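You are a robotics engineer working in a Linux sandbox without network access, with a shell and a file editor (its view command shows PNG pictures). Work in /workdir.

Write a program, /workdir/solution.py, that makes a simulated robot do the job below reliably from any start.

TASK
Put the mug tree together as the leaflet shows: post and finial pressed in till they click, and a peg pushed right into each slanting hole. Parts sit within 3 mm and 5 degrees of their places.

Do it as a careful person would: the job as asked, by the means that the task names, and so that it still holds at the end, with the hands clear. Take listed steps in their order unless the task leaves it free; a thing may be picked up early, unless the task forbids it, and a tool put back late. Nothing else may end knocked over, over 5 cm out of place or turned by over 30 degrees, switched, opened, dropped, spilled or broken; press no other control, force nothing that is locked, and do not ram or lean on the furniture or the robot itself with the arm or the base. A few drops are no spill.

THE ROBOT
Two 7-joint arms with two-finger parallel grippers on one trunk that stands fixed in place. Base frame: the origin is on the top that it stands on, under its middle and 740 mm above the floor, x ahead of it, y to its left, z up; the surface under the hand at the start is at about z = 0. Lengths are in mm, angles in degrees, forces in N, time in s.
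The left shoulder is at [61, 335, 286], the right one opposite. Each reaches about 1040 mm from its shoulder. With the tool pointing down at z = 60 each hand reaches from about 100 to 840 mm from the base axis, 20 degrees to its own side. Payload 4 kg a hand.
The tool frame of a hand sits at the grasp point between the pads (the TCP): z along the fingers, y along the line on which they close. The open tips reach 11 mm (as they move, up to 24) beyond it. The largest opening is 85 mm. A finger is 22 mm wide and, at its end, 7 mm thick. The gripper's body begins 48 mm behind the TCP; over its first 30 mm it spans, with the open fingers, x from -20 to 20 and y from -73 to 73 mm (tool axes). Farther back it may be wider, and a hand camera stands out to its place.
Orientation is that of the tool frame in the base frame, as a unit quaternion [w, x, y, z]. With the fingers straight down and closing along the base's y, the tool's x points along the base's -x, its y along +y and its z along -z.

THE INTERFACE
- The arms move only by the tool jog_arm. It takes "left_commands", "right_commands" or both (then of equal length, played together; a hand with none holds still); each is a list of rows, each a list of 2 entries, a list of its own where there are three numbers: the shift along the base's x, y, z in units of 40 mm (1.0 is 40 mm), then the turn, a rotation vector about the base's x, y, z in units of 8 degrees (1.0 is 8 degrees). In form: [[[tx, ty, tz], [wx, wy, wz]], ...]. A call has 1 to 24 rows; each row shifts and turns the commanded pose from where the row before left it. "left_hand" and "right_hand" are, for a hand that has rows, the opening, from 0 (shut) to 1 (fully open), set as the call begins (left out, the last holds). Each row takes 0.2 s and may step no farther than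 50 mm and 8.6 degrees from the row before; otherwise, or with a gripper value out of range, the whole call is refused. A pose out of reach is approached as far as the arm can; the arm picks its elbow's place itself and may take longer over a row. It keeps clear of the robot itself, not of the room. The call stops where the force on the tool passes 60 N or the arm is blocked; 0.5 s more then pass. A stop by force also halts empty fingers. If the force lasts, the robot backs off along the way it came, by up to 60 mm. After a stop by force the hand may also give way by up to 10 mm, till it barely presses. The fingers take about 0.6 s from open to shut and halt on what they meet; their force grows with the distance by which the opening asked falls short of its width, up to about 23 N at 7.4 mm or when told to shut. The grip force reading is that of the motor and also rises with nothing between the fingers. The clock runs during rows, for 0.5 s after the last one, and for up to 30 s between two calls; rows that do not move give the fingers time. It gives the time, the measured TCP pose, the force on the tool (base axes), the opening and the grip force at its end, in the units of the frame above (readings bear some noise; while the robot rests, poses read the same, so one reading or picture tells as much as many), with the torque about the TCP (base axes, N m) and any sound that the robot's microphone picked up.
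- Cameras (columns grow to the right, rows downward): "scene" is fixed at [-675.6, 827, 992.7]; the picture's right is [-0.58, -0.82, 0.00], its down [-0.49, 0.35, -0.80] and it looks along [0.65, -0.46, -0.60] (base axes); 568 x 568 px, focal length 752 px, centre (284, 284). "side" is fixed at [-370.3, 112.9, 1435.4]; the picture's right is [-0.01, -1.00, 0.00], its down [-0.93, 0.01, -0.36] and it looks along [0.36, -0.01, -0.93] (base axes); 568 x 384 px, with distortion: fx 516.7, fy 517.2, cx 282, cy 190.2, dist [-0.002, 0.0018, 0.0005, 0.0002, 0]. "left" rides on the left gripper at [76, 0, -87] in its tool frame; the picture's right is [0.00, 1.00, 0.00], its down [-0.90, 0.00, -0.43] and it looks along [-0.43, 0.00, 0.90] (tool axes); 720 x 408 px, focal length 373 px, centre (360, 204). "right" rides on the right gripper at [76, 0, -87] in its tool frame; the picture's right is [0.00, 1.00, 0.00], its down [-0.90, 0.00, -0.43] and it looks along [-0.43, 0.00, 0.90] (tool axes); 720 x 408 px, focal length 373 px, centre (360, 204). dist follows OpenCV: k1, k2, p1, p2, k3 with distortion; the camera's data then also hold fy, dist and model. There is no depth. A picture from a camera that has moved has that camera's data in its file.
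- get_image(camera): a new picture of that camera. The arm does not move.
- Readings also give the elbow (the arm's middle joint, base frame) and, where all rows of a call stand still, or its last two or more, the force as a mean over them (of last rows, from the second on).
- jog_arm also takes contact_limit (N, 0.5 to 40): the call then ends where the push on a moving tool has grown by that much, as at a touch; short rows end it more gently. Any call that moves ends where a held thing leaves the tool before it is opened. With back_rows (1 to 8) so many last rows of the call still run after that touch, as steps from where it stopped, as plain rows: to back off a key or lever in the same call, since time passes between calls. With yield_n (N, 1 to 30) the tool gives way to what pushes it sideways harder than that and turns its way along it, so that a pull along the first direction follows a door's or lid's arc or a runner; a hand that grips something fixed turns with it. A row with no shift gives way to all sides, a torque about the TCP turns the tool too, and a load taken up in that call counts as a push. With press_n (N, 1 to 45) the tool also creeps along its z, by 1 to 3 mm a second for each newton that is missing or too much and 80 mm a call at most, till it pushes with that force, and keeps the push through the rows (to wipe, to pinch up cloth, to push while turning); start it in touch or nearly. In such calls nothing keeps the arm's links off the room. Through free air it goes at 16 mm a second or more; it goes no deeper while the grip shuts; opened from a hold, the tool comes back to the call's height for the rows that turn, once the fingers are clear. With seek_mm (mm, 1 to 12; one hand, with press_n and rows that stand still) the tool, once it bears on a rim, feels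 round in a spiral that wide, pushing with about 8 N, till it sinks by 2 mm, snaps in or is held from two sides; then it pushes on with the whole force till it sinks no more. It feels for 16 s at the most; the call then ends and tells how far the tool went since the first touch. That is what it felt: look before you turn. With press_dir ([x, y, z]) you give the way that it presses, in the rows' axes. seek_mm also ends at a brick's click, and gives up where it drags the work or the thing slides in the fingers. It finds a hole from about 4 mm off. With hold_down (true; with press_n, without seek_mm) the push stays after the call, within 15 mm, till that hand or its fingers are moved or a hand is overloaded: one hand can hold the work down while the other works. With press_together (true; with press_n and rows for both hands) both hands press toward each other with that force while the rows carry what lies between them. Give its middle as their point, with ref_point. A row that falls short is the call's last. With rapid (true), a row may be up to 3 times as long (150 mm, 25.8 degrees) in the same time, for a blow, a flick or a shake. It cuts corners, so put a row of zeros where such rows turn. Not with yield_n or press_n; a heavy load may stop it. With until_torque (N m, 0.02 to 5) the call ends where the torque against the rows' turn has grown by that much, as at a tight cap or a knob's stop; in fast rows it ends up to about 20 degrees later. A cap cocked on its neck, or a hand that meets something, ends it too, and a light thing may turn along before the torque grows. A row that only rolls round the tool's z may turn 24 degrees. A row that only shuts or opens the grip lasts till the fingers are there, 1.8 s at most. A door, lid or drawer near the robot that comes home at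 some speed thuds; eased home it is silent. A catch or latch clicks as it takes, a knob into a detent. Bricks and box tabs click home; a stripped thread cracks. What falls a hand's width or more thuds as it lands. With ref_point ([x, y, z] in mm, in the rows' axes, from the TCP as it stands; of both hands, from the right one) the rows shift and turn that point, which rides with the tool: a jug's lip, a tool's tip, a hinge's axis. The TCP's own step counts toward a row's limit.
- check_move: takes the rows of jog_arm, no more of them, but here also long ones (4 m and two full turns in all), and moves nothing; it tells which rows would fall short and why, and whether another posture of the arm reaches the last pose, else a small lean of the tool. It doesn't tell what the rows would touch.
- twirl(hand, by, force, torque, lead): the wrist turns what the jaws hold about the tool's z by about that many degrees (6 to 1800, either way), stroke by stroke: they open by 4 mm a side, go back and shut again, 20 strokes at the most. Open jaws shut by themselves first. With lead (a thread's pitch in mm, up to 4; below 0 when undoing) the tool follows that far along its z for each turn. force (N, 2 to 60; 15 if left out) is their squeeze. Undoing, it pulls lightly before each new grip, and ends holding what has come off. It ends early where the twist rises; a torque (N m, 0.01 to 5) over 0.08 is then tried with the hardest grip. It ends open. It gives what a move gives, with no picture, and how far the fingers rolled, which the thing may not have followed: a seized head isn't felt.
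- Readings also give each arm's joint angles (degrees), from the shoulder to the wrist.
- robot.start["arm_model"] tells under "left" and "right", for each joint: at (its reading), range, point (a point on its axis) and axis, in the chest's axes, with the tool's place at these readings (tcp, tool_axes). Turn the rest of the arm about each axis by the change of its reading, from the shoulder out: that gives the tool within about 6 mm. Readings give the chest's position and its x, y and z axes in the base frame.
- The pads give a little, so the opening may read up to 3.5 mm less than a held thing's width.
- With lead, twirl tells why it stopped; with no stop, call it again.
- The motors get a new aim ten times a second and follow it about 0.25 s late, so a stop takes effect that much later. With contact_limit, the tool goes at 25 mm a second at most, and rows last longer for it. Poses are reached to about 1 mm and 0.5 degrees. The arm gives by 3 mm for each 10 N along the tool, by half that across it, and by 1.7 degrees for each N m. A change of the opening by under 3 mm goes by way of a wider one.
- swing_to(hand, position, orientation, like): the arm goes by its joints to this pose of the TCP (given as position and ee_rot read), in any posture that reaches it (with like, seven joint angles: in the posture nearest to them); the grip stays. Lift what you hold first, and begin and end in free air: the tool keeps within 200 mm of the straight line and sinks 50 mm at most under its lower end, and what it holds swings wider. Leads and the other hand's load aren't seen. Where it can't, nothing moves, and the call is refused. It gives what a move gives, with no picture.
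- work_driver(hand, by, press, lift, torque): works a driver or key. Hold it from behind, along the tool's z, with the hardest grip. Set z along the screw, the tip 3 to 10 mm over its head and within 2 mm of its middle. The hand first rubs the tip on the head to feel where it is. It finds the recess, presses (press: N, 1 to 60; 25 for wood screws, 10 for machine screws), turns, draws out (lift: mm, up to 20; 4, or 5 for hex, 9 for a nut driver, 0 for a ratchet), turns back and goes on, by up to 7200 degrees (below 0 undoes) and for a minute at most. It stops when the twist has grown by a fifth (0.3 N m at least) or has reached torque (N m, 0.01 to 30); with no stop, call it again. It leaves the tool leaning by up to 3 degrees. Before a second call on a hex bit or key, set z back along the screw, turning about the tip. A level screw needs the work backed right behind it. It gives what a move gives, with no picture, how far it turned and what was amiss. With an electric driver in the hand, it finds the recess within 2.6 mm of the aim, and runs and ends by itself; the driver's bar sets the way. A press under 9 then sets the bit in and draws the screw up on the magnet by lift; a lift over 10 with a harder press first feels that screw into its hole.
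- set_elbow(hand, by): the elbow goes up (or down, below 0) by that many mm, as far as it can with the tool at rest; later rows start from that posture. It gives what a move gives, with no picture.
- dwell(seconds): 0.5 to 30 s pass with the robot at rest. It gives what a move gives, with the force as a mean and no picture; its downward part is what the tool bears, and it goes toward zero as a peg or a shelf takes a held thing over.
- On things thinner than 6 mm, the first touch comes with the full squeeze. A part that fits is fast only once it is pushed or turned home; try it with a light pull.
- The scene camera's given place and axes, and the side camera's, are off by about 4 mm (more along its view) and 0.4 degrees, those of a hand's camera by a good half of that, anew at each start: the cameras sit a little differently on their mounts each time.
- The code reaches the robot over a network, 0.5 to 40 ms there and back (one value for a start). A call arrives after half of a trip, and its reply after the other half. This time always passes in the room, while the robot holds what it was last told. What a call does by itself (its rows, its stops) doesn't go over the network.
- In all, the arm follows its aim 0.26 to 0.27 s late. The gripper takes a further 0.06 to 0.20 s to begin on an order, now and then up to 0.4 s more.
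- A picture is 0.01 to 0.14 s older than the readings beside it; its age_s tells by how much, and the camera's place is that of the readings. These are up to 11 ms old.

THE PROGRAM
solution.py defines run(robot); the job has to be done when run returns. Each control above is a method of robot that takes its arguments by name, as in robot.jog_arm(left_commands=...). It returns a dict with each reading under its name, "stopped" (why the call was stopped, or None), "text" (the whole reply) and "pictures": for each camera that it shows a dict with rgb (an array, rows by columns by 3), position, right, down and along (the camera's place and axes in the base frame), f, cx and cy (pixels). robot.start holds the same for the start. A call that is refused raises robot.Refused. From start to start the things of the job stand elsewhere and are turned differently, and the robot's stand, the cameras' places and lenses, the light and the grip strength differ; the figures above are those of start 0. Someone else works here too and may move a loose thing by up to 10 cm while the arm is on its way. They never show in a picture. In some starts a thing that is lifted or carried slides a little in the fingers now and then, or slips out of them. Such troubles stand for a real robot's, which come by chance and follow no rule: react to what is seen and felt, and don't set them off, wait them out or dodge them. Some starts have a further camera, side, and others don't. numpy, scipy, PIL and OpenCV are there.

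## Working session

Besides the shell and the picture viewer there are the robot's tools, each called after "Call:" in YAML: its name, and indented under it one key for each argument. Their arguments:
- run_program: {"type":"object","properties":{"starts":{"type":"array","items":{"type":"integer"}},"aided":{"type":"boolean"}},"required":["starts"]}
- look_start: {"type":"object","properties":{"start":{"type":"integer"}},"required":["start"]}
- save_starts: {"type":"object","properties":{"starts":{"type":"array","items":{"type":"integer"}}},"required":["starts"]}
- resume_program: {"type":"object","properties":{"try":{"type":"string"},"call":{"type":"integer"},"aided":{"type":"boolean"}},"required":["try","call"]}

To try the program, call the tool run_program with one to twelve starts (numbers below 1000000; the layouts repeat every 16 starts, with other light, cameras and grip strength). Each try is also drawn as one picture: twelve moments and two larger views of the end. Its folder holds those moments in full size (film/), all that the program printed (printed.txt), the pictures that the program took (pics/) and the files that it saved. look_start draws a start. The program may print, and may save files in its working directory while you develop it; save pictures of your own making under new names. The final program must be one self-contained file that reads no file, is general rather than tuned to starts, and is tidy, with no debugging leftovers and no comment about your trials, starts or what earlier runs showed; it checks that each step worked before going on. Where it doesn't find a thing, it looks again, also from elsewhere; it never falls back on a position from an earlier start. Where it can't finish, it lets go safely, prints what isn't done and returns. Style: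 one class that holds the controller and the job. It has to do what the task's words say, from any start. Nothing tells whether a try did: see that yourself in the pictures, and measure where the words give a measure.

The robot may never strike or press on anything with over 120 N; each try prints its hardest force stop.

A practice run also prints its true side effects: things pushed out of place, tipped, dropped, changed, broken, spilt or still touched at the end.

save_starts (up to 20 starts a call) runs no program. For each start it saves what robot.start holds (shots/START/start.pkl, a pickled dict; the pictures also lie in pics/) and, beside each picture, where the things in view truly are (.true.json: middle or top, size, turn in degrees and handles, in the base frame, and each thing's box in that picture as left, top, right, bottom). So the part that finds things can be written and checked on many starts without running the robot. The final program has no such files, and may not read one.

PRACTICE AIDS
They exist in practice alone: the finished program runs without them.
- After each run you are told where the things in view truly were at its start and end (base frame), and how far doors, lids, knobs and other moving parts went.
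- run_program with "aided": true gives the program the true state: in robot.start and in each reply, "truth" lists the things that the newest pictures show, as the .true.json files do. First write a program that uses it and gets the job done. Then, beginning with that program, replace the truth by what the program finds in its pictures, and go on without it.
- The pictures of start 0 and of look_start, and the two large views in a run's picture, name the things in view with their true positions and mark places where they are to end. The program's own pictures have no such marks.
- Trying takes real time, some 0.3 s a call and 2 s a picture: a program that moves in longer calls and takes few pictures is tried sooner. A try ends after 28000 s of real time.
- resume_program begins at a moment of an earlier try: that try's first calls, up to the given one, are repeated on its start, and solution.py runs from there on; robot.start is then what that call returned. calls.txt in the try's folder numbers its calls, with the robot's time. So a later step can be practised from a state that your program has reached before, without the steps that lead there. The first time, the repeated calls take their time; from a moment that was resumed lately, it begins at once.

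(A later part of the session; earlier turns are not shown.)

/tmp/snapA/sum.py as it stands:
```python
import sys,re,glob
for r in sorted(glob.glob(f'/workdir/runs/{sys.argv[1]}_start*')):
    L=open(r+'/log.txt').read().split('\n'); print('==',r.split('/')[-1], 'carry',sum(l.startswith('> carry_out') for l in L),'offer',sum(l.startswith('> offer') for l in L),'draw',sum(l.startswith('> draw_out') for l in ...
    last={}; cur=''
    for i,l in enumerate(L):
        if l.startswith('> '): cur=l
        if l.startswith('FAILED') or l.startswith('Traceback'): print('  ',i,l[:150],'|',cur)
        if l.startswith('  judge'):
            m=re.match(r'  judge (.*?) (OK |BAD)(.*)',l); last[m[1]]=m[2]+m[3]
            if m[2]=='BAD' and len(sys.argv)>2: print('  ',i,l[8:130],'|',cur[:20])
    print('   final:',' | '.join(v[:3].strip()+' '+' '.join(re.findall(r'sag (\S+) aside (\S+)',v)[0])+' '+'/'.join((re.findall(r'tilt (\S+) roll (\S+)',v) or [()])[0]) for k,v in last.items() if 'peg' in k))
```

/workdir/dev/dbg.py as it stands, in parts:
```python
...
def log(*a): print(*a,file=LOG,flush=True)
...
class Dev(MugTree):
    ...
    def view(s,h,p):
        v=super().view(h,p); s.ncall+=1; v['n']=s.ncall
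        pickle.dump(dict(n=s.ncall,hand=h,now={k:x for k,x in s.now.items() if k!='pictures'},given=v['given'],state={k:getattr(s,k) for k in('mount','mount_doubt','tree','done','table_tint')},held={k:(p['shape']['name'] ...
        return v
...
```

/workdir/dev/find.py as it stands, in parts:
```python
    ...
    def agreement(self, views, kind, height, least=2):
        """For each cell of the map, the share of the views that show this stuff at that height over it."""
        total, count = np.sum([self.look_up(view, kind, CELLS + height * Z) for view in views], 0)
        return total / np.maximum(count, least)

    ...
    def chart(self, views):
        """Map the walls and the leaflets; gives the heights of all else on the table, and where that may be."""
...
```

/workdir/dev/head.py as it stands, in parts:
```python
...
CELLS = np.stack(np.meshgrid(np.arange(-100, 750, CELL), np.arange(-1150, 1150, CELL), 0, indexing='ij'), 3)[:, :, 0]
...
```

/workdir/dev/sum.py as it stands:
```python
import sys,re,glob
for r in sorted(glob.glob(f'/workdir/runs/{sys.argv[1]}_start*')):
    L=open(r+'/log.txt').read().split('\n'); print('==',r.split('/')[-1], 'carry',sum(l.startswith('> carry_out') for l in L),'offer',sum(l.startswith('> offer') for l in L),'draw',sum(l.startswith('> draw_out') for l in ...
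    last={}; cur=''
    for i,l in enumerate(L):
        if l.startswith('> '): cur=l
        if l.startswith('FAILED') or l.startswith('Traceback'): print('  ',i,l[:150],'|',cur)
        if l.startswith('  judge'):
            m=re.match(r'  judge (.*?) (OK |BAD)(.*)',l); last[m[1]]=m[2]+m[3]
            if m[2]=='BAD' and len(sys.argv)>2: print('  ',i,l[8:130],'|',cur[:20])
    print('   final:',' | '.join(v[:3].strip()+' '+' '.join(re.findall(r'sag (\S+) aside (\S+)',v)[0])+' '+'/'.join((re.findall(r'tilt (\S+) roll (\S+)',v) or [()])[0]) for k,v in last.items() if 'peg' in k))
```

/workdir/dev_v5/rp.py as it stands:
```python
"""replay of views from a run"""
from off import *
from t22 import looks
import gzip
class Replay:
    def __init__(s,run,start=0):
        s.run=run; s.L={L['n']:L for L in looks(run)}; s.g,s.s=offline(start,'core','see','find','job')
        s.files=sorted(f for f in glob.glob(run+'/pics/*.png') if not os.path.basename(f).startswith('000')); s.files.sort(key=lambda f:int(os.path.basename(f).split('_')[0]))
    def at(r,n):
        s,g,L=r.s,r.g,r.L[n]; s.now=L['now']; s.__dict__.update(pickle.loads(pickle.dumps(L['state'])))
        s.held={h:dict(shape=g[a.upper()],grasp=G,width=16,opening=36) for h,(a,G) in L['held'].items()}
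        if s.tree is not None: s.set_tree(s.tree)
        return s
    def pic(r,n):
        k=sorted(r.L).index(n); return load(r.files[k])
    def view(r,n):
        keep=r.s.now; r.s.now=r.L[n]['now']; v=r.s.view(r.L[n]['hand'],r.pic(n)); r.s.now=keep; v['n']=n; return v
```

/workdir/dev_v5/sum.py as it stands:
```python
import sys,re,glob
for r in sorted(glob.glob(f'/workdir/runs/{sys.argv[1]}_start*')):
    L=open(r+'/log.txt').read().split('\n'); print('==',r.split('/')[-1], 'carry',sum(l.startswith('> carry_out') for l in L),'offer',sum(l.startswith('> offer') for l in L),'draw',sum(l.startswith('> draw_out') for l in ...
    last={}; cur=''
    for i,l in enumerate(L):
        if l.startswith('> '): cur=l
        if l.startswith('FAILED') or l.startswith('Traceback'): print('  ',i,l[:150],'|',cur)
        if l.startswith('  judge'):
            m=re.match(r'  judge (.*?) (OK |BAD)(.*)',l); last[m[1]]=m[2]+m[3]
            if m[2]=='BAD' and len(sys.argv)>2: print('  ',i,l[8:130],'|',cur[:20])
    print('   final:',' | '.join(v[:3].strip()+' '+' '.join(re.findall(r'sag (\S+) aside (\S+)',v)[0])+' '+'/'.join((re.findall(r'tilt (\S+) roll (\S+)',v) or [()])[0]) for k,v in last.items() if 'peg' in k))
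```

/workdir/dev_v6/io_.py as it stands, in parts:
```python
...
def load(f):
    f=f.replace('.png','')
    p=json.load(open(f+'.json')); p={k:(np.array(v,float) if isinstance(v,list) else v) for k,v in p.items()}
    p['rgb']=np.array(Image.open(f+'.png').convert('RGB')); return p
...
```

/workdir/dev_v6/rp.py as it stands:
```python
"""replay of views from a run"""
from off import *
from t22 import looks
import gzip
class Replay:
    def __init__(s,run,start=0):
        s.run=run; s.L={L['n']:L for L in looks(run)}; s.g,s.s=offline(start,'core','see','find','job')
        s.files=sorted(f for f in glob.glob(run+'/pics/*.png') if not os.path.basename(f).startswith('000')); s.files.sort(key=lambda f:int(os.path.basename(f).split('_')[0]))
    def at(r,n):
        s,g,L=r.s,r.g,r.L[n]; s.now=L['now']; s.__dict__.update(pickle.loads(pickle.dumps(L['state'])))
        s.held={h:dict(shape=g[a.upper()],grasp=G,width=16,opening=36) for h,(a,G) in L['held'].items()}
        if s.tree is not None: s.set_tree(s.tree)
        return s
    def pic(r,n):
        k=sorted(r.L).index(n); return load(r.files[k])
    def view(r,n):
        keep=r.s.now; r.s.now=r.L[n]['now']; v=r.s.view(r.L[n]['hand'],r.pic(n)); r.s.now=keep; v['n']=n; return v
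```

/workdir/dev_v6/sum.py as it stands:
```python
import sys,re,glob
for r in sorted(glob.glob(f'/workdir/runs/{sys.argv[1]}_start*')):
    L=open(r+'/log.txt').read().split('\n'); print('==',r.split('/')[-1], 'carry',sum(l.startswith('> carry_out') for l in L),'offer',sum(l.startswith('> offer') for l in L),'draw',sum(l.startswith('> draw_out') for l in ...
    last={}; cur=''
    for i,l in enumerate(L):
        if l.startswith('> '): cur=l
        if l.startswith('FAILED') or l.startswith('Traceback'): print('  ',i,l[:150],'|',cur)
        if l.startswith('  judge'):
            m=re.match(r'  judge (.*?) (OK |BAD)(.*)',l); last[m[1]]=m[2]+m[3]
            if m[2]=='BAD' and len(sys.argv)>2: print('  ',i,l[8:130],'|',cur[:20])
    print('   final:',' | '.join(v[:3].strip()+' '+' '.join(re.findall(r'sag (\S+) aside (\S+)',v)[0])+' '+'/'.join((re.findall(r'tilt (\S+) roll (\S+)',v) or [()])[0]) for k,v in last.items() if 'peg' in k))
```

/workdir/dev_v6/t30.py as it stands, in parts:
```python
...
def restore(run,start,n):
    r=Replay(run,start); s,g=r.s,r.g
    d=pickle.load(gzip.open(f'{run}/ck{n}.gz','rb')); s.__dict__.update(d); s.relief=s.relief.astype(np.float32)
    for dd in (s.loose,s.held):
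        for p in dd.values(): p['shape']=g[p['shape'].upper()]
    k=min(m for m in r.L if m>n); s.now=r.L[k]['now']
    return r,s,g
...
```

```bash
cd /workdir; python3 dev/sum.py 036 | cut -c1-220; grep -h "DROP\|SCATTERED" runs/036_start*/log.txt | cut -c1-500
```

```text
== 036_start48 carry 11 offer 14 draw 0 survey 3 inspect 7 [" 1728.872498512268 294.96696458 [('f"]
   55 FAILED offer the finial has slipped out of the fingers | > offer left finial call 51 t=112.8
   74 FAILED offer the right arm finds no way to put in the lower peg 2 | > offer right lower peg 2 call 68 t=141.8
   94 FAILED offer the peg has slipped out of the fingers | > offer left upper peg 1 call 80 t=164.4
   113 FAILED offer the right arm finds no way to put in the lower peg 2 | > offer right lower peg 2 call 97 t=192.7
   141 FAILED offer the post has slipped out of the fingers | > offer right post call 109 t=214.8
   543 FAILED offer the right arm finds no way to put in the upper peg 2 | > offer right upper peg 2 call 406 t=788.8
   final: OK 3.60 -0.11 58/-4.0 | OK 3.53 +0.87 58/+0.8 | OK 3.43 +0.32 58/+0.8 | OK 3.58 -0.82 59/-4.7 | OK 3.47 +1.09 58/-3.9 | OK 3.43 -0.73 58/-2.4
== 036_start49 carry 12 offer 15 draw 6 survey 8 inspect 8 [" 2232.341382265091 387.562397516 [('"]
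   55 FAILED offer the finial has slipped out of the fingers | > offer left finial call 51 t=114.2
   80 FAILED offer the peg has slipped out of the fingers | > offer left lower peg 2 call 69 t=145.0
   103 FAILED offer the peg has slipped out of the fingers | > offer right lower peg 2 call 87 t=180.1
   132 FAILED offer the peg has slipped out of the fingers | > offer right lower peg 2 call 105 t=212.3
   411 FAILED carry_out the lower peg 1 will not go in | > draw_out right lower peg 1 call 299 t=518.0
   653 FAILED fetch the fingers missed the peg | > fetch upper peg 1 call 468 t=855.5
   722 FAILED fetch stopped in row 6 (right hand): the force on the tool changed by as much as was asked; the commanded pose now lies on the row's line, as f | > fetch upper peg 1 call 528 t=986.7
   817 FAILED fetch stopped in row 6 (right hand): the force on the tool changed by as much as was asked; the commanded pose now lies on the row's line, as f | > fetch upper peg 1 call 616 t=1205.1
   916 FAILED fetch stopped in row 6 (left hand): the force on the tool changed by as much as was asked; the commanded pose now lies on the row's line, as fa | > fetch upper peg 1 call 707 t=1424.3
   990 FAILED fetch stopped in row 5 (right hand): the force on the tool changed by as much as was asked; the commanded pose now lies on the row's line, as f | > fetch upper peg 1 call 770 t=1581.5
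   1075 FAILED offer the left arm finds no way to put in the upper peg 1 | > offer left upper peg 1 call 846 t=1765.6
   1081 FAILED lay_down the peg has slipped out of the fingers | > lay_down left call 846 t=1765.6
   final: OK 3.37 -1.68 58/+0.3 | OK 3.31 +0.07 58/+0.3 | OK 3.49 -0.17 58/+0.8 | OK 3.45 +1.63 59/+1.5
== 036_start50 carry 18 offer 12 draw 0 survey 7 inspect 11 [" 2572.251342535019 444.674638837 [('"]
   56 FAILED offer the finial has slipped out of the fingers | > offer left finial call 52 t=120.7
   81 FAILED offer the peg has slipped out of the fingers | > offer left lower peg 2 call 71 t=156.0
   112 FAILED offer the peg has slipped out of the fingers | > offer right upper peg 2 call 89 t=189.4
   134 FAILED offer the peg has slipped out of the fingers | > offer left lower peg 2 call 106 t=218.5
   156 FAILED offer the post has slipped out of the fingers | > offer right post call 123 t=247.1
   656 FAILED fetch the left hand falls short | > fetch finial call 475 t=999.5
   730 FAILED fetch the left hand falls short | > fetch finial call 539 t=1149.8
   976 FAILED fetch stopped in row 6 (left hand): the force on the tool changed by as much as was asked; the commanded pose now lies on the row's line, as fa | > fetch finial call 736 t=1619.0
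   1049 FAILED fetch the left hand falls short | > fetch finial call 799 t=1760.6
   1119 FAILED fetch stopped in row 6 (left hand): the force on the tool changed by as much as was asked; the commanded pose now lies on the row's line, as fa | > fetch finial call 859 t=1889.7
   1252 FAILED fetch stopped in row 6 (left hand): the force on the tool changed by as much as was asked; the commanded pose now lies on the row's line, as fa | > fetch finial call 969 t=2157.5
   final: OK 3.70 -1.44 59/+4.9 | OK 4.10 -0.53 59/-7.2 | OK 3.84 +1.67 59/+8.0 | OK 3.90 +0.77 59/+8.4 | OK 3.46 +0.82 58/+2.3 | OK 3.28 -1.34 58/-0.7
== 036_start51 carry 11 offer 9 draw 0 survey 7 inspect 7 [' 3118.0364484786987 682.946854036 [(']
   52 FAILED offer the finial has slipped out of the fingers | > offer right finial call 48 t=103.6
   77 FAILED offer the peg has slipped out of the fingers | > offer left middle peg 1 call 66 t=136.3
   98 FAILED offer the peg has slipped out of the fingers | > offer right middle peg 2 call 84 t=166.9
   128 FAILED offer the peg has slipped out of the fingers | > offer right lower peg 2 call 100 t=194.2
   552 FAILED fetch the left hand falls short | > fetch upper peg 1 call 434 t=941.6
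   675 FAILED fetch the fingers missed the peg | > fetch upper peg 1 call 553 t=1229.3
   818 FAILED fetch the fingers missed the peg | > fetch upper peg 1 call 696 t=1570.7
   940 FAILED fetch the right hand falls short | > fetch upper peg 1 call 818 t=1876.5
   1060 FAILED fetch the right hand falls short | > fetch upper peg 1 call 935 t=2167.4
   1184 FAILED fetch the right hand falls short | > fetch upper peg 1 call 1055 t=2470.2
   final: OK 3.49 -0.47 58/+2.3 | OK 3.42 -0.05 58/+1.1 | OK 3.56 +0.83 58/+0.7 | OK 3.65 -0.29 58/-1.2
== 036_start52 carry 12 offer 10 draw 0 survey 7 inspect 6 [' 1895.4325437545776 353.075234655 [(']
   54 FAILED offer the finial has slipped out of the fingers | > offer left finial call 50 t=112.2
   79 FAILED offer the peg has slipped out of the fingers | > offer right middle peg 2 call 68 t=143.6
   110 FAILED offer the peg has slipped out of the fingers | > offer right upper peg 2 call 86 t=177.6
   133 FAILED offer the peg has slipped out of the fingers | > offer left upper peg 1 call 104 t=211.5
   458 FAILED fetch the fingers missed the peg | > fetch upper peg 1 call 328 t=659.8
   531 FAILED fetch stopped in row 6 (left hand): the force on the tool changed by as much as was asked; the commanded pose now lies on the row's line, as fa | > fetch upper peg 1 call 391 t=805.3
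   603 FAILED fetch stopped in row 5 (left hand): the force on the tool changed by as much as was asked; the commanded pose now lies on the row's line, as fa | > fetch upper peg 1 call 452 t=952.5
   708 FAILED fetch stopped in row 6 (left hand): the force on the tool changed by as much as was asked; the commanded pose now lies on the row's line, as fa | > fetch upper peg 1 call 540 t=1181.7
   782 FAILED fetch stopped in row 6 (left hand): the force on the tool changed by as much as was asked; the commanded pose now lies on the row's line, as fa | > fetch upper peg 1 call 603 t=1327.2
   863 FAILED offer the peg has slipped out of the fingers | > offer left upper peg 1 call 680 t=1519.3
   final: OK 3.25 -0.28 58/+0.9 | OK 3.42 -0.60 58/+0.6 | OK 3.62 -0.24 58/+1.1 | OK 3.30 +0.95 58/-2.9
== 036_start54 carry 10 offer 12 draw 0 survey 4 inspect 5 [" 2119.570560693741 402.300742789 [('"]
   58 FAILED offer the finial has slipped out of the fingers | > offer left finial call 53 t=118.8
   81 FAILED offer the peg has slipped out of the fingers | > offer left upper peg 1 call 72 t=153.1
   103 FAILED offer the peg has slipped out of the fingers | > offer left middle peg 2 call 89 t=182.4
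   125 FAILED offer the peg has slipped out of the fingers | > offer left lower peg 2 call 106 t=214.2
   493 FAILED fetch the peg is not where it was | > fetch upper peg 1 call 387 t=785.9
   618 FAILED fetch the fingers missed the peg | > fetch upper peg 1 call 504 t=1081.8
   final: OK 3.82 -1.36 58/-1.5 | OK 3.57 -0.02 58/-1.2 | OK 3.45 -0.99 58/-3.5 | OK 3.98 -0.09 59/-8.1 | OK 3.52 +1.04 59/+4.7 | OK 3.34 +1.13 58/+0.1
== 036_start59 carry 31 offer 16 draw 2 survey 20 inspect 21 [" 4801.074955463409 1060.39374668 [('"]
   54 FAILED offer the finial has slipped out of the fingers | > offer left finial call 51 t=113.9
   79 FAILED offer the peg has slipped out of the fingers | > offer left upper peg 1 call 69 t=144.5
   101 FAILED offer the peg has slipped out of the fingers | > offer left middle peg 2 call 86 t=171.1
   123 FAILED offer the peg has slipped out of the fingers | > offer right upper peg 2 call 103 t=200.2
   240 FAILED fetch the post has slipped out of the fingers | > fetch post call 220 t=460.8
   618 FAILED fetch stopped in row 6 (left hand): the force on the tool changed by as much as was asked; the commanded pose now lies on the row's line, as fa | > fetch middle peg 2 call 471 t=947.4
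   736 FAILED offer the left arm finds no way to put in the middle peg 2 | > offer left middle peg 2 call 594 t=1254.8
   864 FAILED fetch the fingers missed the peg | > fetch upper peg 1 call 683 t=1442.1
   932 FAILED fetch stopped in row 6 (left hand): the force on the tool changed by as much as was asked; the commanded pose now lies on the row's line, as fa | > fetch upper peg 1 call 741 t=1568.3
   1030 FAILED fetch stopped in row 6 (right hand): the force on the tool changed by as much as was asked; the commanded pose now lies on the row's line, as f | > fetch upper peg 1 call 829 t=1767.3
   1102 FAILED fetch stopped in row 6 (right hand): the force on the tool changed by as much as was asked; the commanded pose now lies on the row's line, as f | > fetch upper peg 1 call 893 t=1934.3
   1175 FAILED fetch stopped in row 6 (right hand): the force on the tool changed by as much as was asked; the commanded pose now lies on the row's line, as f | > fetch upper peg 1 call 953 t=2085.4
   1317 FAILED fetch stopped in row 6 (right hand): the force on the tool changed by as much as was asked; the commanded pose now lies on the row's line, as f | > fetch upper peg 2 call 1063 t=2356.8
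   1425 FAILED fetch stopped in row 6 (left hand): the force on the tool changed by as much as was asked; the commanded pose now lies on the row's line, as fa | > fetch upper peg 2 call 1153 t=2599.0
   1548 FAILED fetch stopped in row 6 (left hand): the force on the tool changed by as much as was asked; the commanded pose now lies on the row's line, as fa | > fetch upper peg 2 call 1253 t=2810.9
   1620 FAILED fetch stopped in row 6 (left hand): the force on the tool changed by as much as was asked; the commanded pose now lies on the row's line, as fa | > fetch upper peg 2 call 1314 t=2952.5
   1692 FAILED fetch the fingers missed the peg | > fetch upper peg 2 call 1371 t=3087.3
   1867 FAILED fetch the fingers missed the finial | > fetch finial call 1515 t=3440.8
   1940 FAILED fetch the fingers missed the finial | > fetch finial call 1576 t=3579.2
   2013 FAILED fetch stopped in row 6 (right hand): the force on the tool changed by as much as was asked; the commanded pose now lies on the row's line, as f | > fetch finial call 1641 t=3733.6
   2093 FAILED fetch the fingers missed the finial | > fetch finial call 1707 t=3908.8
   2177 FAILED offer the finial has slipped out of the fingers | > offer right finial call 1792 t=4116.7
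   final: OK 3.34 +0.00 58/-0.4 | OK 3.71 +1.13 59/+4.9 | OK 3.49 -0.42 58/-1.2 | OK 3.41 -0.16 58/+1.6 | OK 3.67 -0.21 58/+4.2 | OK 3.92 -0.07 59/+7.0
== 036_start61 carry 16 offer 12 draw 0 survey 8 inspect 10 [' 2436.4324748516083 429.048009178 [(']
   55 FAILED offer the finial has slipped out of the fingers | > offer right finial call 51 t=113.8
   78 FAILED offer the peg has slipped out of the fingers | > offer right upper peg 2 call 68 t=144.1
   108 FAILED offer the peg has slipped out of the fingers | > offer left middle peg 1 call 86 t=177.4
   131 FAILED offer the peg has slipped out of the fingers | > offer left middle peg 1 call 103 t=205.9
   598 FAILED fetch no loose part for the upper peg 1 is within sight and reach | > fetch upper peg 1 call 466 t=935.6
   863 FAILED fetch no loose part for the finial is within sight and reach | > fetch finial call 677 t=1381.2
   917 FAILED fetch no loose part for the finial is within sight and reach | > fetch finial call 722 t=1484.1
   973 FAILED fetch no loose part for the finial is within sight and reach | > fetch finial call 769 t=1597.3
   1029 FAILED fetch no loose part for the finial is within sight and reach | > fetch finial call 816 t=1711.1
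   1085 FAILED fetch no loose part for the finial is within sight and reach | > fetch finial call 863 t=1815.2
   1143 FAILED fetch no loose part for the finial is within sight and reach | > fetch finial call 912 t=1933.9
   final: OK 3.53 +0.29 58/-2.6 | OK 3.40 +0.40 59/+6.1 | OK 3.41 +0.46 58/-0.9 | OK 3.43 -0.97 58/-1.9 | OK 3.67 -0.88 59/-4.4 | OK 3.43 +1.01 58/+2.2
DROP finial 0 [  66. -121.  134.]
DROP peg 3 [143.  72. 178.]
DROP post 1 [ 251. -203.   70.]
SCATTERED [('peg 0', [261.0, -427.0, 6.0], [0.44, 0.9, 0.03]), ('finial 1', [65.0, -120.0, 16.0], [0.01, 0.02, 1.0]), ('peg 2', [120.0, 63.0, 9.0], [-0.97, 0.24, -0.0]), ('post 3', [250.0, -203.0, 1.0], [0.0, -0.0, 1.0]), ('peg 4', [342.0, -380.0, 6.0], [-0.69, -0.72, 0.02]), ('peg 5', [13.0, 167.0, 1.0], [-0.01, 0.0, 1.0]), ('peg 6', [58.0, 229.0, 1.0], [0.01, -0.0, 1.0]), ('peg 7', [3.0, 221.0, 1.0], [0.01, -0.0, 1.0])]
DROP finial 0 [182. -63. 221.]
DROP peg 1 [197.  27. 114.]
DROP peg 4 [162.  19. 121.]
DROP peg 2 [ 63. 118.  71.]
SCATTERED [('finial 0', [7.0, 39.0, 13.0], [0.18, 0.98, 0.07]), ('peg 1', [135.0, 61.0, 23.0], [0.06, 1.0, 0.03]), ('post 2', [250.0, -107.0, 1.0], [-0.0, 0.0, 1.0]), ('peg 3', [36.0, 58.0, 8.0], [0.92, -0.4, 0.03]), ('peg 4', [127.0, 3.0, 9.0], [-0.93, 0.38, 0.01]), ('peg 5', [6.0, 107.0, 1.0], [-0.0, 0.0, 1.0]), ('peg 6', [51.0, 170.0, 0.0], [0.0, 0.01, 1.0]), ('peg 7', [-3.0, 161.0, 1.0], [-0.0, 0.0, 1.0])]
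DROP finial 0 [164. -18. 248.]
DROP peg 1 [263. 122. 109.]
DROP peg 4 [133. 192. 126.]
DROP peg 3 [222. 125. 108.]
DROP post 2 [223. -20.  62.]
SCATTERED [('finial 0', [18.0, -45.0, 12.0], [1.0, 0.04, 0.09]), ('post 1', [238.0, -40.0, 22.0], [0.55, -0.84, -0.01]), ('peg 2', [254.0, 92.0, 6.0], [0.62, 0.79, 0.02]), ('peg 3', [133.0, 193.0, 0.0], [-0.0, 0.0, 1.0]), ('peg 4', [226.0, 125.0, 5.0], [0.36, 0.89, 0.27]), ('peg 5', [267.0, 268.0, 0.0], [-0.0, -0.0, 1.0]), ('peg 6', [158.0, 284.0, 0.0], [-0.0, -0.0, 1.0]), ('peg 7', [212.0, 277.0, 0.0], [0.0, -0.0, 1.0])]
DROP finial 1 [195.  38. 244.]
DROP peg 4 [256. 167. 152.]
DROP peg 5 [235. 199.  67.]
DROP peg 6 [139.  54. 166.]
SCATTERED [('peg 0', [263.0, 222.0, 24.0], [-0.85, -0.52, 0.04]), ('post 1', [339.0, -72.0, 23.0], [0.09, 1.0, -0.02]), ('finial 2', [108.0, 254.0, 12.0], [0.88, -0.46, 0.1]), ('peg 3', [87.0, 58.0, 8.0], [-1.0, 0.04, 0.0]), ('peg 4', [179.0, 245.0, 1.0], [0.0, -0.02, 1.0]), ('peg 5', [289.0, 256.0, 1.0], [-0.0, -0.01, 1.0]), ('peg 6', [234.0, 250.0, 1.0], [-0.01, -0.01, 1.0]), ('peg 7', [87.0, 1008.0, 2.0], [0.01, 0.99, 0.13])]
DROP finial 0 [177. -34. 245.]
DROP peg 2 [167. -31. 167.]
DROP peg 3 [259.  57. 187.]
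DROP peg 5 [175.  59. 189.]
SCATTERED [('peg 0', [131.0, -97.0, 24.0], [-0.47, -0.88, 0.02]), ('peg 1', [108.0, -106.0, 8.0], [-0.88, 0.48, 0.01]), ('peg 2', [107.0, 43.0, 8.0], [-0.96, 0.27, 0.01]), ('post 3', [264.0, -210.0, 1.0], [-0.0, 0.0, 1.0]), ('finial 4', [131.0, 123.0, 13.0], [0.89, -0.44, 0.1]), ('peg 5', [113.0, 162.0, 1.0], [-0.0, -0.0, 1.0]), ('peg 6', [178.0, 203.0, 0.0], [-0.0, -0.0, 1.0]), ('peg 7', [123.0, 215.0, 1.0], [0.01, -0.0, 1.0])]
DROP finial 0 [161.  25. 271.]
DROP peg 2 [242. 135. 128.]
DROP peg 4 [231.  87. 107.]
DROP peg 7 [147. 172.  71.]
SCATTERED [('post 0', [133.0, -226.0, 1.0], [-0.0, 0.0, 1.0]), ('peg 1', [225.0, 116.0, 5.0], [-0.24, 0.92, 0.32]), ('peg 2', [269.0, 251.0, 0.0], [-0.0, 0.0, 1.0]), ('peg 3', [214.0, 251.0, 0.0], [-0.0, 0.0, 1.0]), ('peg 4', [159.0, 251.0, -0.0], [-0.0, 0.0, 1.0]), ('finial 5', [358.0, 127.0, 17.0], [-0.42, -0.91, -0.06]), ('peg 6', [165.0, 132.0, 10.0], [-0.72, 0.69, -0.03]), ('peg 7', [86.0, 950.0, -0.0], [-0.01, 1.0, 0.09])]
DROP finial 0 [  62. -107.   80.]
DROP peg 3 [155. 153. 101.]
DROP peg 2 [189. 208.  90.]
DROP peg 4 [121. 174.  81.]
SCATTERED [('peg 0', [182.0, 191.0, 24.0], [-0.6, 0.8, 0.02]), ('finial 1', [79.0, -231.0, 13.0], [-0.23, -0.97, 0.06]), ('post 2', [279.0, -47.0, 1.0], [-0.0, -0.0, 1.0]), ('peg 3', [98.0, 235.0, 0.0], [-0.0, -0.0, 1.0]), ('peg 4', [49.0, 175.0, 1.0], [0.01, -0.01, 1.0]), ('peg 5', [66.0, 91.0, 11.0], [0.82, 0.57, 0.02]), ('peg 6', [43.0, 228.0, 1.0], [-0.0, -0.0, 1.0]), ('peg 7', [159.0, 157.0, 10.0], [-0.95, -0.31, 0.03])]
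DROP finial 0 [ 93. -51. 143.]
DROP peg 2 [264.  80. 177.]
DROP peg 5 [225. 149. 107.]
DROP peg 6 [229. 182. 138.]
DROP post 1 [185.  15.  54.]
SCATTERED [('post 0', [185.0, -99.0, 23.0], [0.77, -0.64, -0.02]), ('finial 1', [74.0, -58.0, 17.0], [-0.25, 0.97, -0.06]), ('peg 2', [164.0, 234.0, 1.0], [-0.0, -0.0, 1.0]), ('peg 3', [216.0, 214.0, 1.0], [0.0, 0.0, 1.0]), ('peg 4', [184.0, 284.0, 1.0], [-0.01, 0.0, 1.0]), ('peg 5', [191.0, 97.0, 9.0], [0.01, 1.0, -0.01])]
```

```bash
cd /workdir; show(){ sed -n "$(( $2 - $3 )),$(( $2 + 1 ))p" runs/036_start$1/log.txt | cut -c1-210 | sed 's/ q \[.*\]  *\(\[.stopped\)/ \1/; s/ q \[[^]]*\]//' ; echo; }; show 49 653 9; show 49 722 8; show 49 817 7;  show 52 458 8; show 52 531 7; show 50 656 8; show 50 976 7; show 51 552 8
```

```text
    470 swing l t=866.5 [317.6, 155.1, 360.0] F [0.3, -0.2, 0.3] o 25.6  
    471 swing l t=869.9 [133.0, -0.5, 303.2] F [-0.1, 0.4, 0.8] o 25.6  
    472 swing l t=872.2 [132.5, -0.5, 82.8] F [-0.2, -0.1, 0.0] o 25.6  
  fit121 [474] peg [38.6 56.5  6.9] el 1.6 az -23.5 yaw -121.1 share 0.82/79 d [ 1.47 -1.12 -0.39  0.02  0.04 -0.08] err [ 1.4 -0.3  1.2] 88 -115.0
    475 jog_a l left_hand=0.29 t=874.3 [134.9, -2.1, 83.1] F [0.0, 1.3, 0.5] o 25.6  
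    476 jog_a l contact_limit=8.00 t=877.4 [115.6, 15.4, 38.2] F [0.4, -1.1, 1.3] o 25.6 ["stopped in row 6 (left hand): the force on the tool changed by as much as was asked;
    477 jog_a l t=878.2 [116.3, 16.2, 39.1] F [0.2, 0.1, -0.2] o 25.6  
    478 jog_a l left_hand=0.00 t=879.1 [116.3, 16.2, 39.1] F [-0.3, -0.2, 0.4] o 0.0  
    479 jog_a l left_hand=0.29 t=880.1 [116.3, 16.2, 39.0] F [0.7, -0.4, 0.8] o 24.8  
    480 jog_a l t=881.6 [135.5, -3.8, 86.9] F [0.0, -0.3, 0.2] o 24.8  
FAILED fetch the fingers missed the peg

  best right take the upper peg 1 [10.33 10.84 11.16] 19 19
    530 swing r t=1010.0 [309.2, -39.9, 412.5] F [-0.5, 0.3, -0.8] o 25.1  
    531 swing r t=1014.5 [-31.1, 158.5, 357.7] F [1.0, -0.9, 0.4] o 25.1  
    532 swing r t=1016.9 [24.4, 97.9, 74.0] F [-0.4, 0.7, -0.5] o 25.1  
  fit125 [534] peg [121.4  28.1   9.4] el -1.5 az 158.6 yaw 71.9 share 0.51/129 d [ 0.42 -0.26 -0.76  0.17  0.43 -0.25] err [0.  1.4 1.3] 88 -118.0
    535 jog_a r right_hand=0.29 t=1019.0 [25.5, 98.0, 74.5] F [0.3, 0.2, -0.6] o 25.1  
    536 jog_a r contact_limit=8.00 t=1021.5 [38.8, 78.8, 44.6] F [-0.5, -0.6, 2.1] o 25.1 ["stopped in row 6 (right hand): the force on the tool changed by as much as was aske
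    537 jog_a r right_hand=0.29 t=1022.3 [38.7, 78.9, 44.6] F [-0.4, 0.3, 1.2] o 25.1  
    538 jog_a r t=1023.9 [18.9, 106.5, 87.6] F [-0.1, 0.2, -1.3] o 25.1  
FAILED fetch stopped in row 6 (right hand): the force on the tool changed by as much as was asked; the commanded pose now lies on the row's line, as far along as the tool got

    618 swing r t=1232.1 [171.0, 53.8, 429.7] F [0.1, 0.4, 0.6] o 24.9  
    619 swing r t=1234.1 [22.1, 138.4, 181.8] F [-0.1, 0.2, -0.1] o 24.9  
    620 swing r t=1235.6 [26.3, 99.5, 72.5] F [-0.1, -1.5, 0.5] o 24.9  
  fit130 [622] peg [120.9  26.8   9.9] el -2.3 az 157.7 yaw 72.9 share 0.49/131 d [-0.56  0.31 -0.87  0.23  0.54  0.88] err [-0.3  0.7  1.1] 88 -118.0
    623 jog_a r right_hand=0.29 t=1237.7 [25.3, 98.3, 72.8] F [0.3, -0.4, 0.0] o 24.9  
    624 jog_a r contact_limit=8.00 t=1240.2 [38.6, 78.9, 44.5] F [-0.4, 0.7, 1.1] o 24.9 ["stopped in row 6 (right hand): the force on the tool changed by as much as was asked
    625 jog_a r right_hand=0.29 t=1241.0 [38.5, 78.9, 44.5] F [1.1, 0.8, 1.0] o 24.9  
    626 jog_a r t=1242.5 [18.1, 107.6, 87.4] F [0.0, 1.2, 0.0] o 24.9  
FAILED fetch stopped in row 6 (right hand): the force on the tool changed by as much as was asked; the commanded pose now lies on the row's line, as far along as the tool got

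    330 swing r t=675.6 [230.4, -112.0, 376.8] F [-0.2, 0.4, 0.8] o 22.3  
    331 swing r t=678.4 [-99.7, 96.9, 181.7] F [-0.2, 0.1, -0.5] o 22.3  
    332 swing r t=679.8 [27.9, 104.1, 73.2] F [-0.3, -0.3, -0.8] o 22.3  
  fit79 [334] peg [107.7  44.    7.8] el 0.8 az 164.8 yaw 73.4 share 0.97/132 d [ 1.03  0.3  -0.41  0.03  0.1   0.55] err [0.7 1.6 1.4] 88 61.0
    335 jog_a r right_hand=0.26 t=681.9 [28.3, 103.6, 73.3] F [0.4, 0.8, 0.0] o 22.3  
    336 jog_a r contact_limit=8.00 t=684.7 [48.7, 72.8, 31.2] F [-0.3, 0.0, -0.1] o 22.3  
    337 jog_a r right_hand=0.00 t=685.6 [47.3, 75.1, 34.3] F [-1.0, 2.0, 6.3] o 0.0  
    338 jog_a r right_hand=0.26 t=687.0 [47.3, 75.4, 34.3] F [0.5, 0.3, 1.0] o 22.0  
    339 jog_a r t=688.6 [28.0, 103.7, 73.2] F [-0.3, -0.9, 0.5] o 22.0  
FAILED fetch the fingers missed the peg

    393 swing l t=832.5 [316.0, 101.1, 373.7] F [0.6, 0.3, 0.0] o 21.5  
    394 swing l t=836.9 [27.8, -96.0, 296.3] F [-0.4, -0.3, -0.4] o 21.5  
    395 swing l t=839.0 [28.8, -96.1, 75.8] F [-0.5, 0.6, 0.0] o 21.5  
  fit83 [397] peg [ 107.3 -107.3    9. ] el -0.2 az 150.2 yaw -120.2 share 0.74/136 d [-0.56 -0.87 -0.28  0.04  0.06 -1.43] err [-0.3 -0.2  1.9] 88 59.0
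    398 jog_a l left_hand=0.26 t=841.1 [28.0, -95.4, 75.5] F [-0.2, -0.5, 0.6] o 21.5  
    399 jog_a l contact_limit=8.00 t=843.6 [42.5, -88.5, 44.0] F [0.4, -1.2, 0.2] o 21.5 ["stopped in row 6 (left hand): the force on the tool changed by as much as was asked;
    400 jog_a l left_hand=0.26 t=844.4 [42.7, -88.6, 44.0] F [0.2, -0.4, -0.2] o 21.5  
    401 jog_a l t=846.0 [19.5, -100.0, 93.4] F [-0.9, -1.0, -0.4] o 21.5  
FAILED fetch stopped in row 6 (left hand): the force on the tool changed by as much as was asked; the commanded pose now lies on the row's line, as far along as the tool got

    476 jog_a l left_hand=0.44 t=1005.3 [319.7, 399.9, 429.6] F [0.1, 0.7, -0.4] o 37.4  
  best left take the finial [13.22 14.94 15.83] 3 3
    477 swing l t=1009.8 [151.6, -118.0, 125.4] F [-0.8, -1.0, 0.6] o 37.4  
    478 swing l t=1011.4 [91.6, -81.6, 70.5] F [0.5, 0.2, 0.2] o 37.4  
  fit105 [480] finial [ 19.2 -45.9  12.7] el 4.7 az 1.0 yaw -95.1 share 0.95/64 d [ 1.42 -1.32  0.1   0.    0.3  -1.2 ] err [ 0.6 -1.5  0.6] 85 -86.0
    481 jog_a l left_hand=0.44 t=1013.3 [92.0, -84.2, 70.6] F [-1.4, -0.6, 1.3] o 37.4  
    482 jog_a l contact_limit=8.00 t=1015.9 [61.0, -64.2, 41.0] F [-0.3, -0.2, -0.6] o 37.4  ["left hand out of reach, approached as far as the arm can: row 6 (row 6: the arm wou
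    483 jog_a l left_hand=0.44 t=1016.6 [61.1, -64.4, 41.2] F [-0.4, 0.3, 0.1] o 37.4  
    484 jog_a l t=1018.1 [97.9, -86.3, 75.2] F [-0.5, -0.5, -0.2] o 37.4  
FAILED fetch the left hand falls short

  best left take the finial [11.85 15.13 15.51] 4 4
    738 swing l t=1628.2 [126.4, -108.5, 147.0] F [0.5, -0.7, -0.6] o 37.9  
    739 swing l t=1629.7 [92.9, -85.3, 66.3] F [-0.3, -0.2, 0.2] o 37.9  
  fit131 [741] finial [ 19.1 -45.9  12.5] el 4.9 az 2.2 yaw -93.2 share 0.94/62 d [ 0.99 -0.91 -0.04 -0.    0.16 -0.41] err [ 0.5 -1.   0.6] 85 -86.0
    742 jog_a l left_hand=0.44 t=1631.6 [93.6, -86.4, 66.8] F [0.2, -0.1, 0.1] o 37.9  
    743 jog_a l contact_limit=8.00 t=1634.4 [63.2, -66.5, 42.2] F [0.6, -0.1, 2.2] o 37.9  ["left hand out of reach, approached as far as the arm can: row 6 (row 6: the arm would
    744 jog_a l left_hand=0.44 t=1635.2 [63.3, -66.6, 42.2] F [-0.4, 1.2, 3.0] o 37.3  
    745 jog_a l t=1636.9 [100.6, -91.3, 74.0] F [-0.3, 0.2, 0.0] o 37.3  
FAILED fetch stopped in row 6 (left hand): the force on the tool changed by as much as was asked; the commanded pose now lies on the row's line, as far along as the tool got

  best left take the upper peg 1 [11.56 11.75 11.99] 4 4
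    436 swing l t=956.4 [99.2, 213.7, 471.3] F [-1.0, -0.4, -0.8] o 21.9  
    437 swing l t=961.4 [-145.5, 124.3, 142.4] F [-0.8, -0.3, -0.3] o 21.9  
    438 swing l t=963.9 [-21.2, 101.8, 51.9] F [-1.1, -0.6, 0.2] o 21.9  
  fit84 [440] peg [85.8 58.3  6.8] el 1.1 az 178.3 yaw 87.1 share 0.95/119 d [-0.81 -0.21 -0.71  0.03  0.79  0.74] err [-1.6  0.6  0.6] 88 -85.0
    441 jog_a l left_hand=0.26 t=966.0 [-21.7, 100.6, 52.3] F [0.5, -0.5, 0.3] o 21.9  
    442 jog_a l contact_limit=8.00 t=968.2 [7.2, 80.9, 29.9] F [0.0, -0.1, -0.5] o 21.9  ["left hand out of reach, approached as far as the arm can: row 5 (row 5: the arm woul
    443 jog_a l left_hand=0.26 t=969.0 [6.7, 81.0, 29.9] F [0.4, -0.1, 0.3] o 21.9  
    444 jog_a l t=970.5 [-30.9, 108.4, 60.1] F [-0.2, -0.3, 0.2] o 21.9  
FAILED fetch the left hand falls short
```

```bash
cd /workdir; grep -h "out of reach" runs/036_start*/log.txt | sed 's/.*\[\"/"/' | cut -c1-260 | sort | uniq -c; python3 - <<'E'
import cv2,numpy as np
L=[('49',121),('49',125),('52',79),('52',83),('50',105),('51',84)]
ims=[cv2.imread(f'/workdir/runs/036_start{s}/fit{n:03d}.jpg') for s,n in L]
cv2.imwrite('/tmp/a.png',np.vstack([np.hstack(ims[i:i+2]) for i in (0,2,4)]))
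E
```

```text
      1 "left hand out of reach, approached as far as the arm can: row 5 (row 5: the arm would meet the robot's body; short by 5.0 mm and 0.0 degrees)"]
      1 "left hand out of reach, approached as far as the arm can: row 6 (row 6: the arm would meet the robot's body; short by 5.0 mm and 0.0 degrees)", "stopped in row 6 (left hand): the force on the tool changed by as much as was asked; the commanded pose now lies o
      2 "left hand out of reach, approached as far as the arm can: row 6 (row 6: the arm would meet the robot's body; short by 6.0 mm and 0.0 degrees)", "stopped in row 6 (left hand): the force on the tool changed by as much as was asked; the commanded pose now lies o
      1 "left hand out of reach, approached as far as the arm can: row 6 (row 6: the arm would meet the robot's body; short by 6.0 mm and 0.0 degrees)"]
      2 "left hand out of reach, approached as far as the arm can: row 6 (row 6: the arm would meet the robot's body; short by 8.0 mm and 0.0 degrees)"]
      1 "right hand out of reach, approached as far as the arm can: row 5 (row 5: the arm would meet the robot's body; short by 3.0 mm and 0.0 degrees)"]
      1 "right hand out of reach, approached as far as the arm can: row 5 (row 5: the arm would meet the robot's body; short by 4.0 mm and 0.0 degrees)"]
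      1 "right hand out of reach, approached as far as the arm can: row 6 (row 6: the arm would meet the robot's body; short by 10.0 mm and 0.0 degrees)"]
```

View /tmp/a.png

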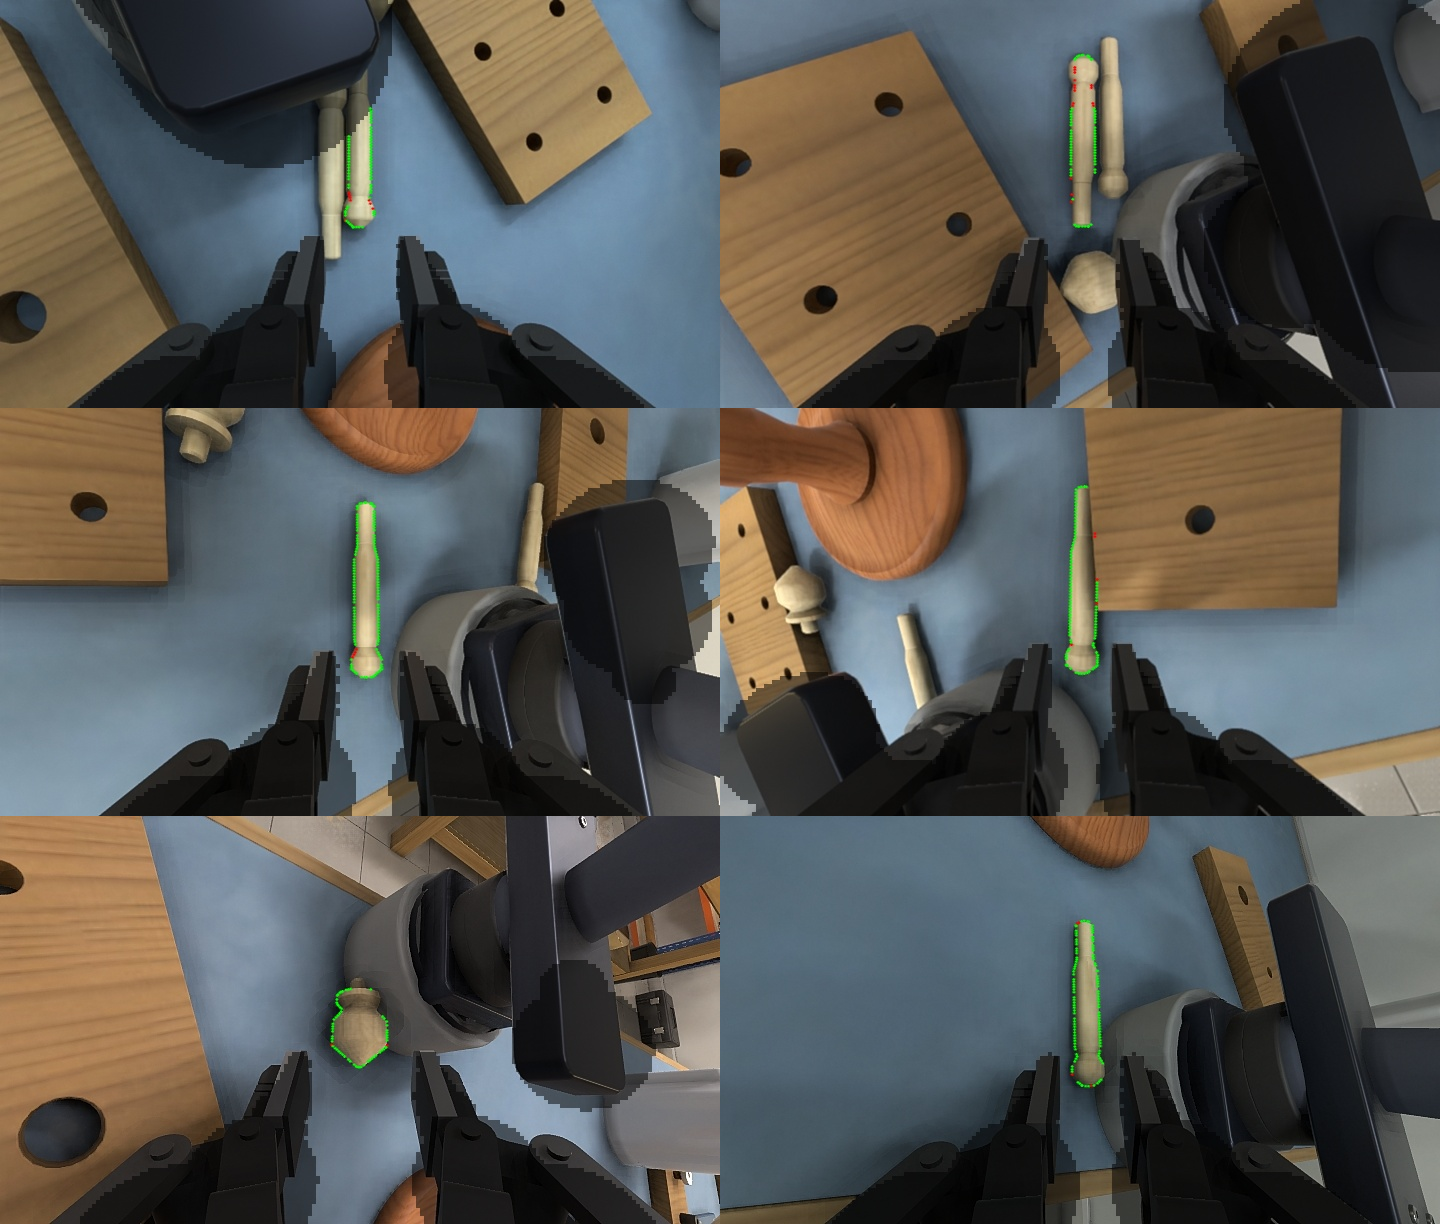

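```bash
cd /workdir; cat dev/t22.py; grep -n "^> survey\|^< survey\|^> inspect\|fit.*tree" runs/036_start52/log.txt | sed -n 1,200p | cut -c1-120 | awk -F: '$1>440 && $1<540'; python3 - <<'E'
import json,glob
for s in (4,1,11,13):
    seen={}
    for f in glob.glob(f'/workdir/shots/{s}/pics/*.true.json'):
        for t in json.load(open(f))['things']: seen[t['name'],tuple(t['centre'])]=t
    print(s,[(t['name'],t['centre'],t['size'],t['yaw']) for t in seen.values() if 'board' in t['name']])
E
```

```text
import pickle,sys,numpy as np
def looks(d):
    f=open(d+'/looks.pkl','rb')
    while 1:
        try: yield pickle.load(f)
        except EOFError: return
if __name__=='__main__':
  last=None
  for L in looks(sys.argv[1]):
    T=L['now'].get('truth',[]); p=[t for t in T if t['name']=='mug tree post']
    if not p: continue
    c=np.array(p[0]['centre']); o=[]
    for t in T:
        d=np.array(t['centre'])-c
        if t['name']=='maple peg' and np.hypot(*d[:2])<47 and t['centre'][2]>100: o.append((int(t['centre'][2]),int(round((np.degrees(np.arctan2(d[1],d[0]))-p[0]['yaw']+30)%360-30)),t['tilt']))
    o.sort()
    if o and [x[2] for x in o]!=last: print(L['n'],L['now']['time_s'],o); last=[x[2] for x in o]
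  print([t for t in T if t['name']=='maple peg'][0])
466:> survey call 343 t=704.4
487:  fit80 [346, 349, 352] tree [189.4   6.4   0.3] el 90.0 az -115.4 yaw -17.0 share 0.87/1121 d [-0.96  1.15  0.28  0
488:> inspect call 369 t=748.6
509:  fit81 [372, 377, 382] tree [188.6   6.5   0.1] el 90.0 az -64.3 yaw -17.0 share 0.87/779 d [-0.85 -0.1   0.08  0.0
510:  fit82 [372, 377, 382] tree [188.5   6.5   0. ] el 89.9 az -19.2 yaw -17.9 share 0.85/837 d [-0.04  0.    0.01  0. 
517:< survey cpu 30.1
539:> survey call 405 t=855.0
4 [('right peg board', [183.0, 420.0, 20.0], [60.0, 200.0, 40.0], -90.0)]
1 [('right peg board', [183.0, 420.0, 20.0], [60.0, 200.0, 40.0], -90.0)]
11 [('left peg board', [183.0, 720.0, 20.0], [60.0, 200.0, 40.0], -90.0), ('right peg board', [183.0, 420.0, 20.0], [60.0, 200.0, 40.0], -90.0)]
13 [('dowel board', [225.0, 238.0, 9.0], [100.0, 160.0, 18.0], -111.0), ('right peg board', [183.0, 420.0, 20.0], [60.0, 200.0, 40.0], -90.0)]
```

```bash
cd /workdir/dev; cat > t40.py <<'E'
from t30 import *
out=[]
for run,st,ck,lo,hi,boards in (('/workdir/runs/036_start52',4,391,343,369,[]),('/workdir/runs/036_start61',13,677,None,None,[(225,239,100,160,-111),(99,-144,90,160,-97)])):
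    r,s,g=restore(run,st,ck); X,Y,Z,CELLS=g['X'],g['Y'],g['Z'],g['CELLS']
    if lo is None:
        L=open(run+'/log.txt').read().split('\n'); k=[i for i,l in enumerate(L) if l.startswith('> survey')][2]; lo=int(L[k].split()[3]); hi=[int(l.split()[3]) for l in L[k:] if l.startswith('> inspect')][0]
    views=[r.view(n) for n in sorted(r.L) if lo<n<=hi]; print(len(views))
    h,gr=s.chart(views)
    for ht in (18,):
        a=s.agreement(views,'oak',ht)
        ims=[np.clip(h*3,0,255),a*255,(a>0.6)*255.]
        row=[]
        for im in ims:
            im=cv2.cvtColor(cv2.resize(im[10:100,170:300].astype(np.uint8),None,fx=4,fy=4,interpolation=cv2.INTER_NEAREST),cv2.COLOR_GRAY2BGR)
            px=lambda p:(int(round(((p[1]+1150)/5-170+.5)*4)),int(round(((p[0]+100)/5-10+.5)*4)))
            for x,y,w,l,yaw in boards:
                c=[np.array([x,y,0])+g['turn'](Z,yaw)@(a_*w/2,b_*l/2,0) for a_,b_ in((1,1),(1,-1),(-1,-1),(-1,1))]
                cv2.polylines(im,[np.array([px(p) for p in c])],True,(0,0,255))
            for n in s.loose:
                for b in s.balls[n]: cv2.circle(im,px(b),1,(0,255,0))
            row.append(im)
        out.append(np.hstack(row))
cv2.imwrite('/tmp/a.png',np.vstack(out))
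E
python3 t40.py
```

```text
8
8
```

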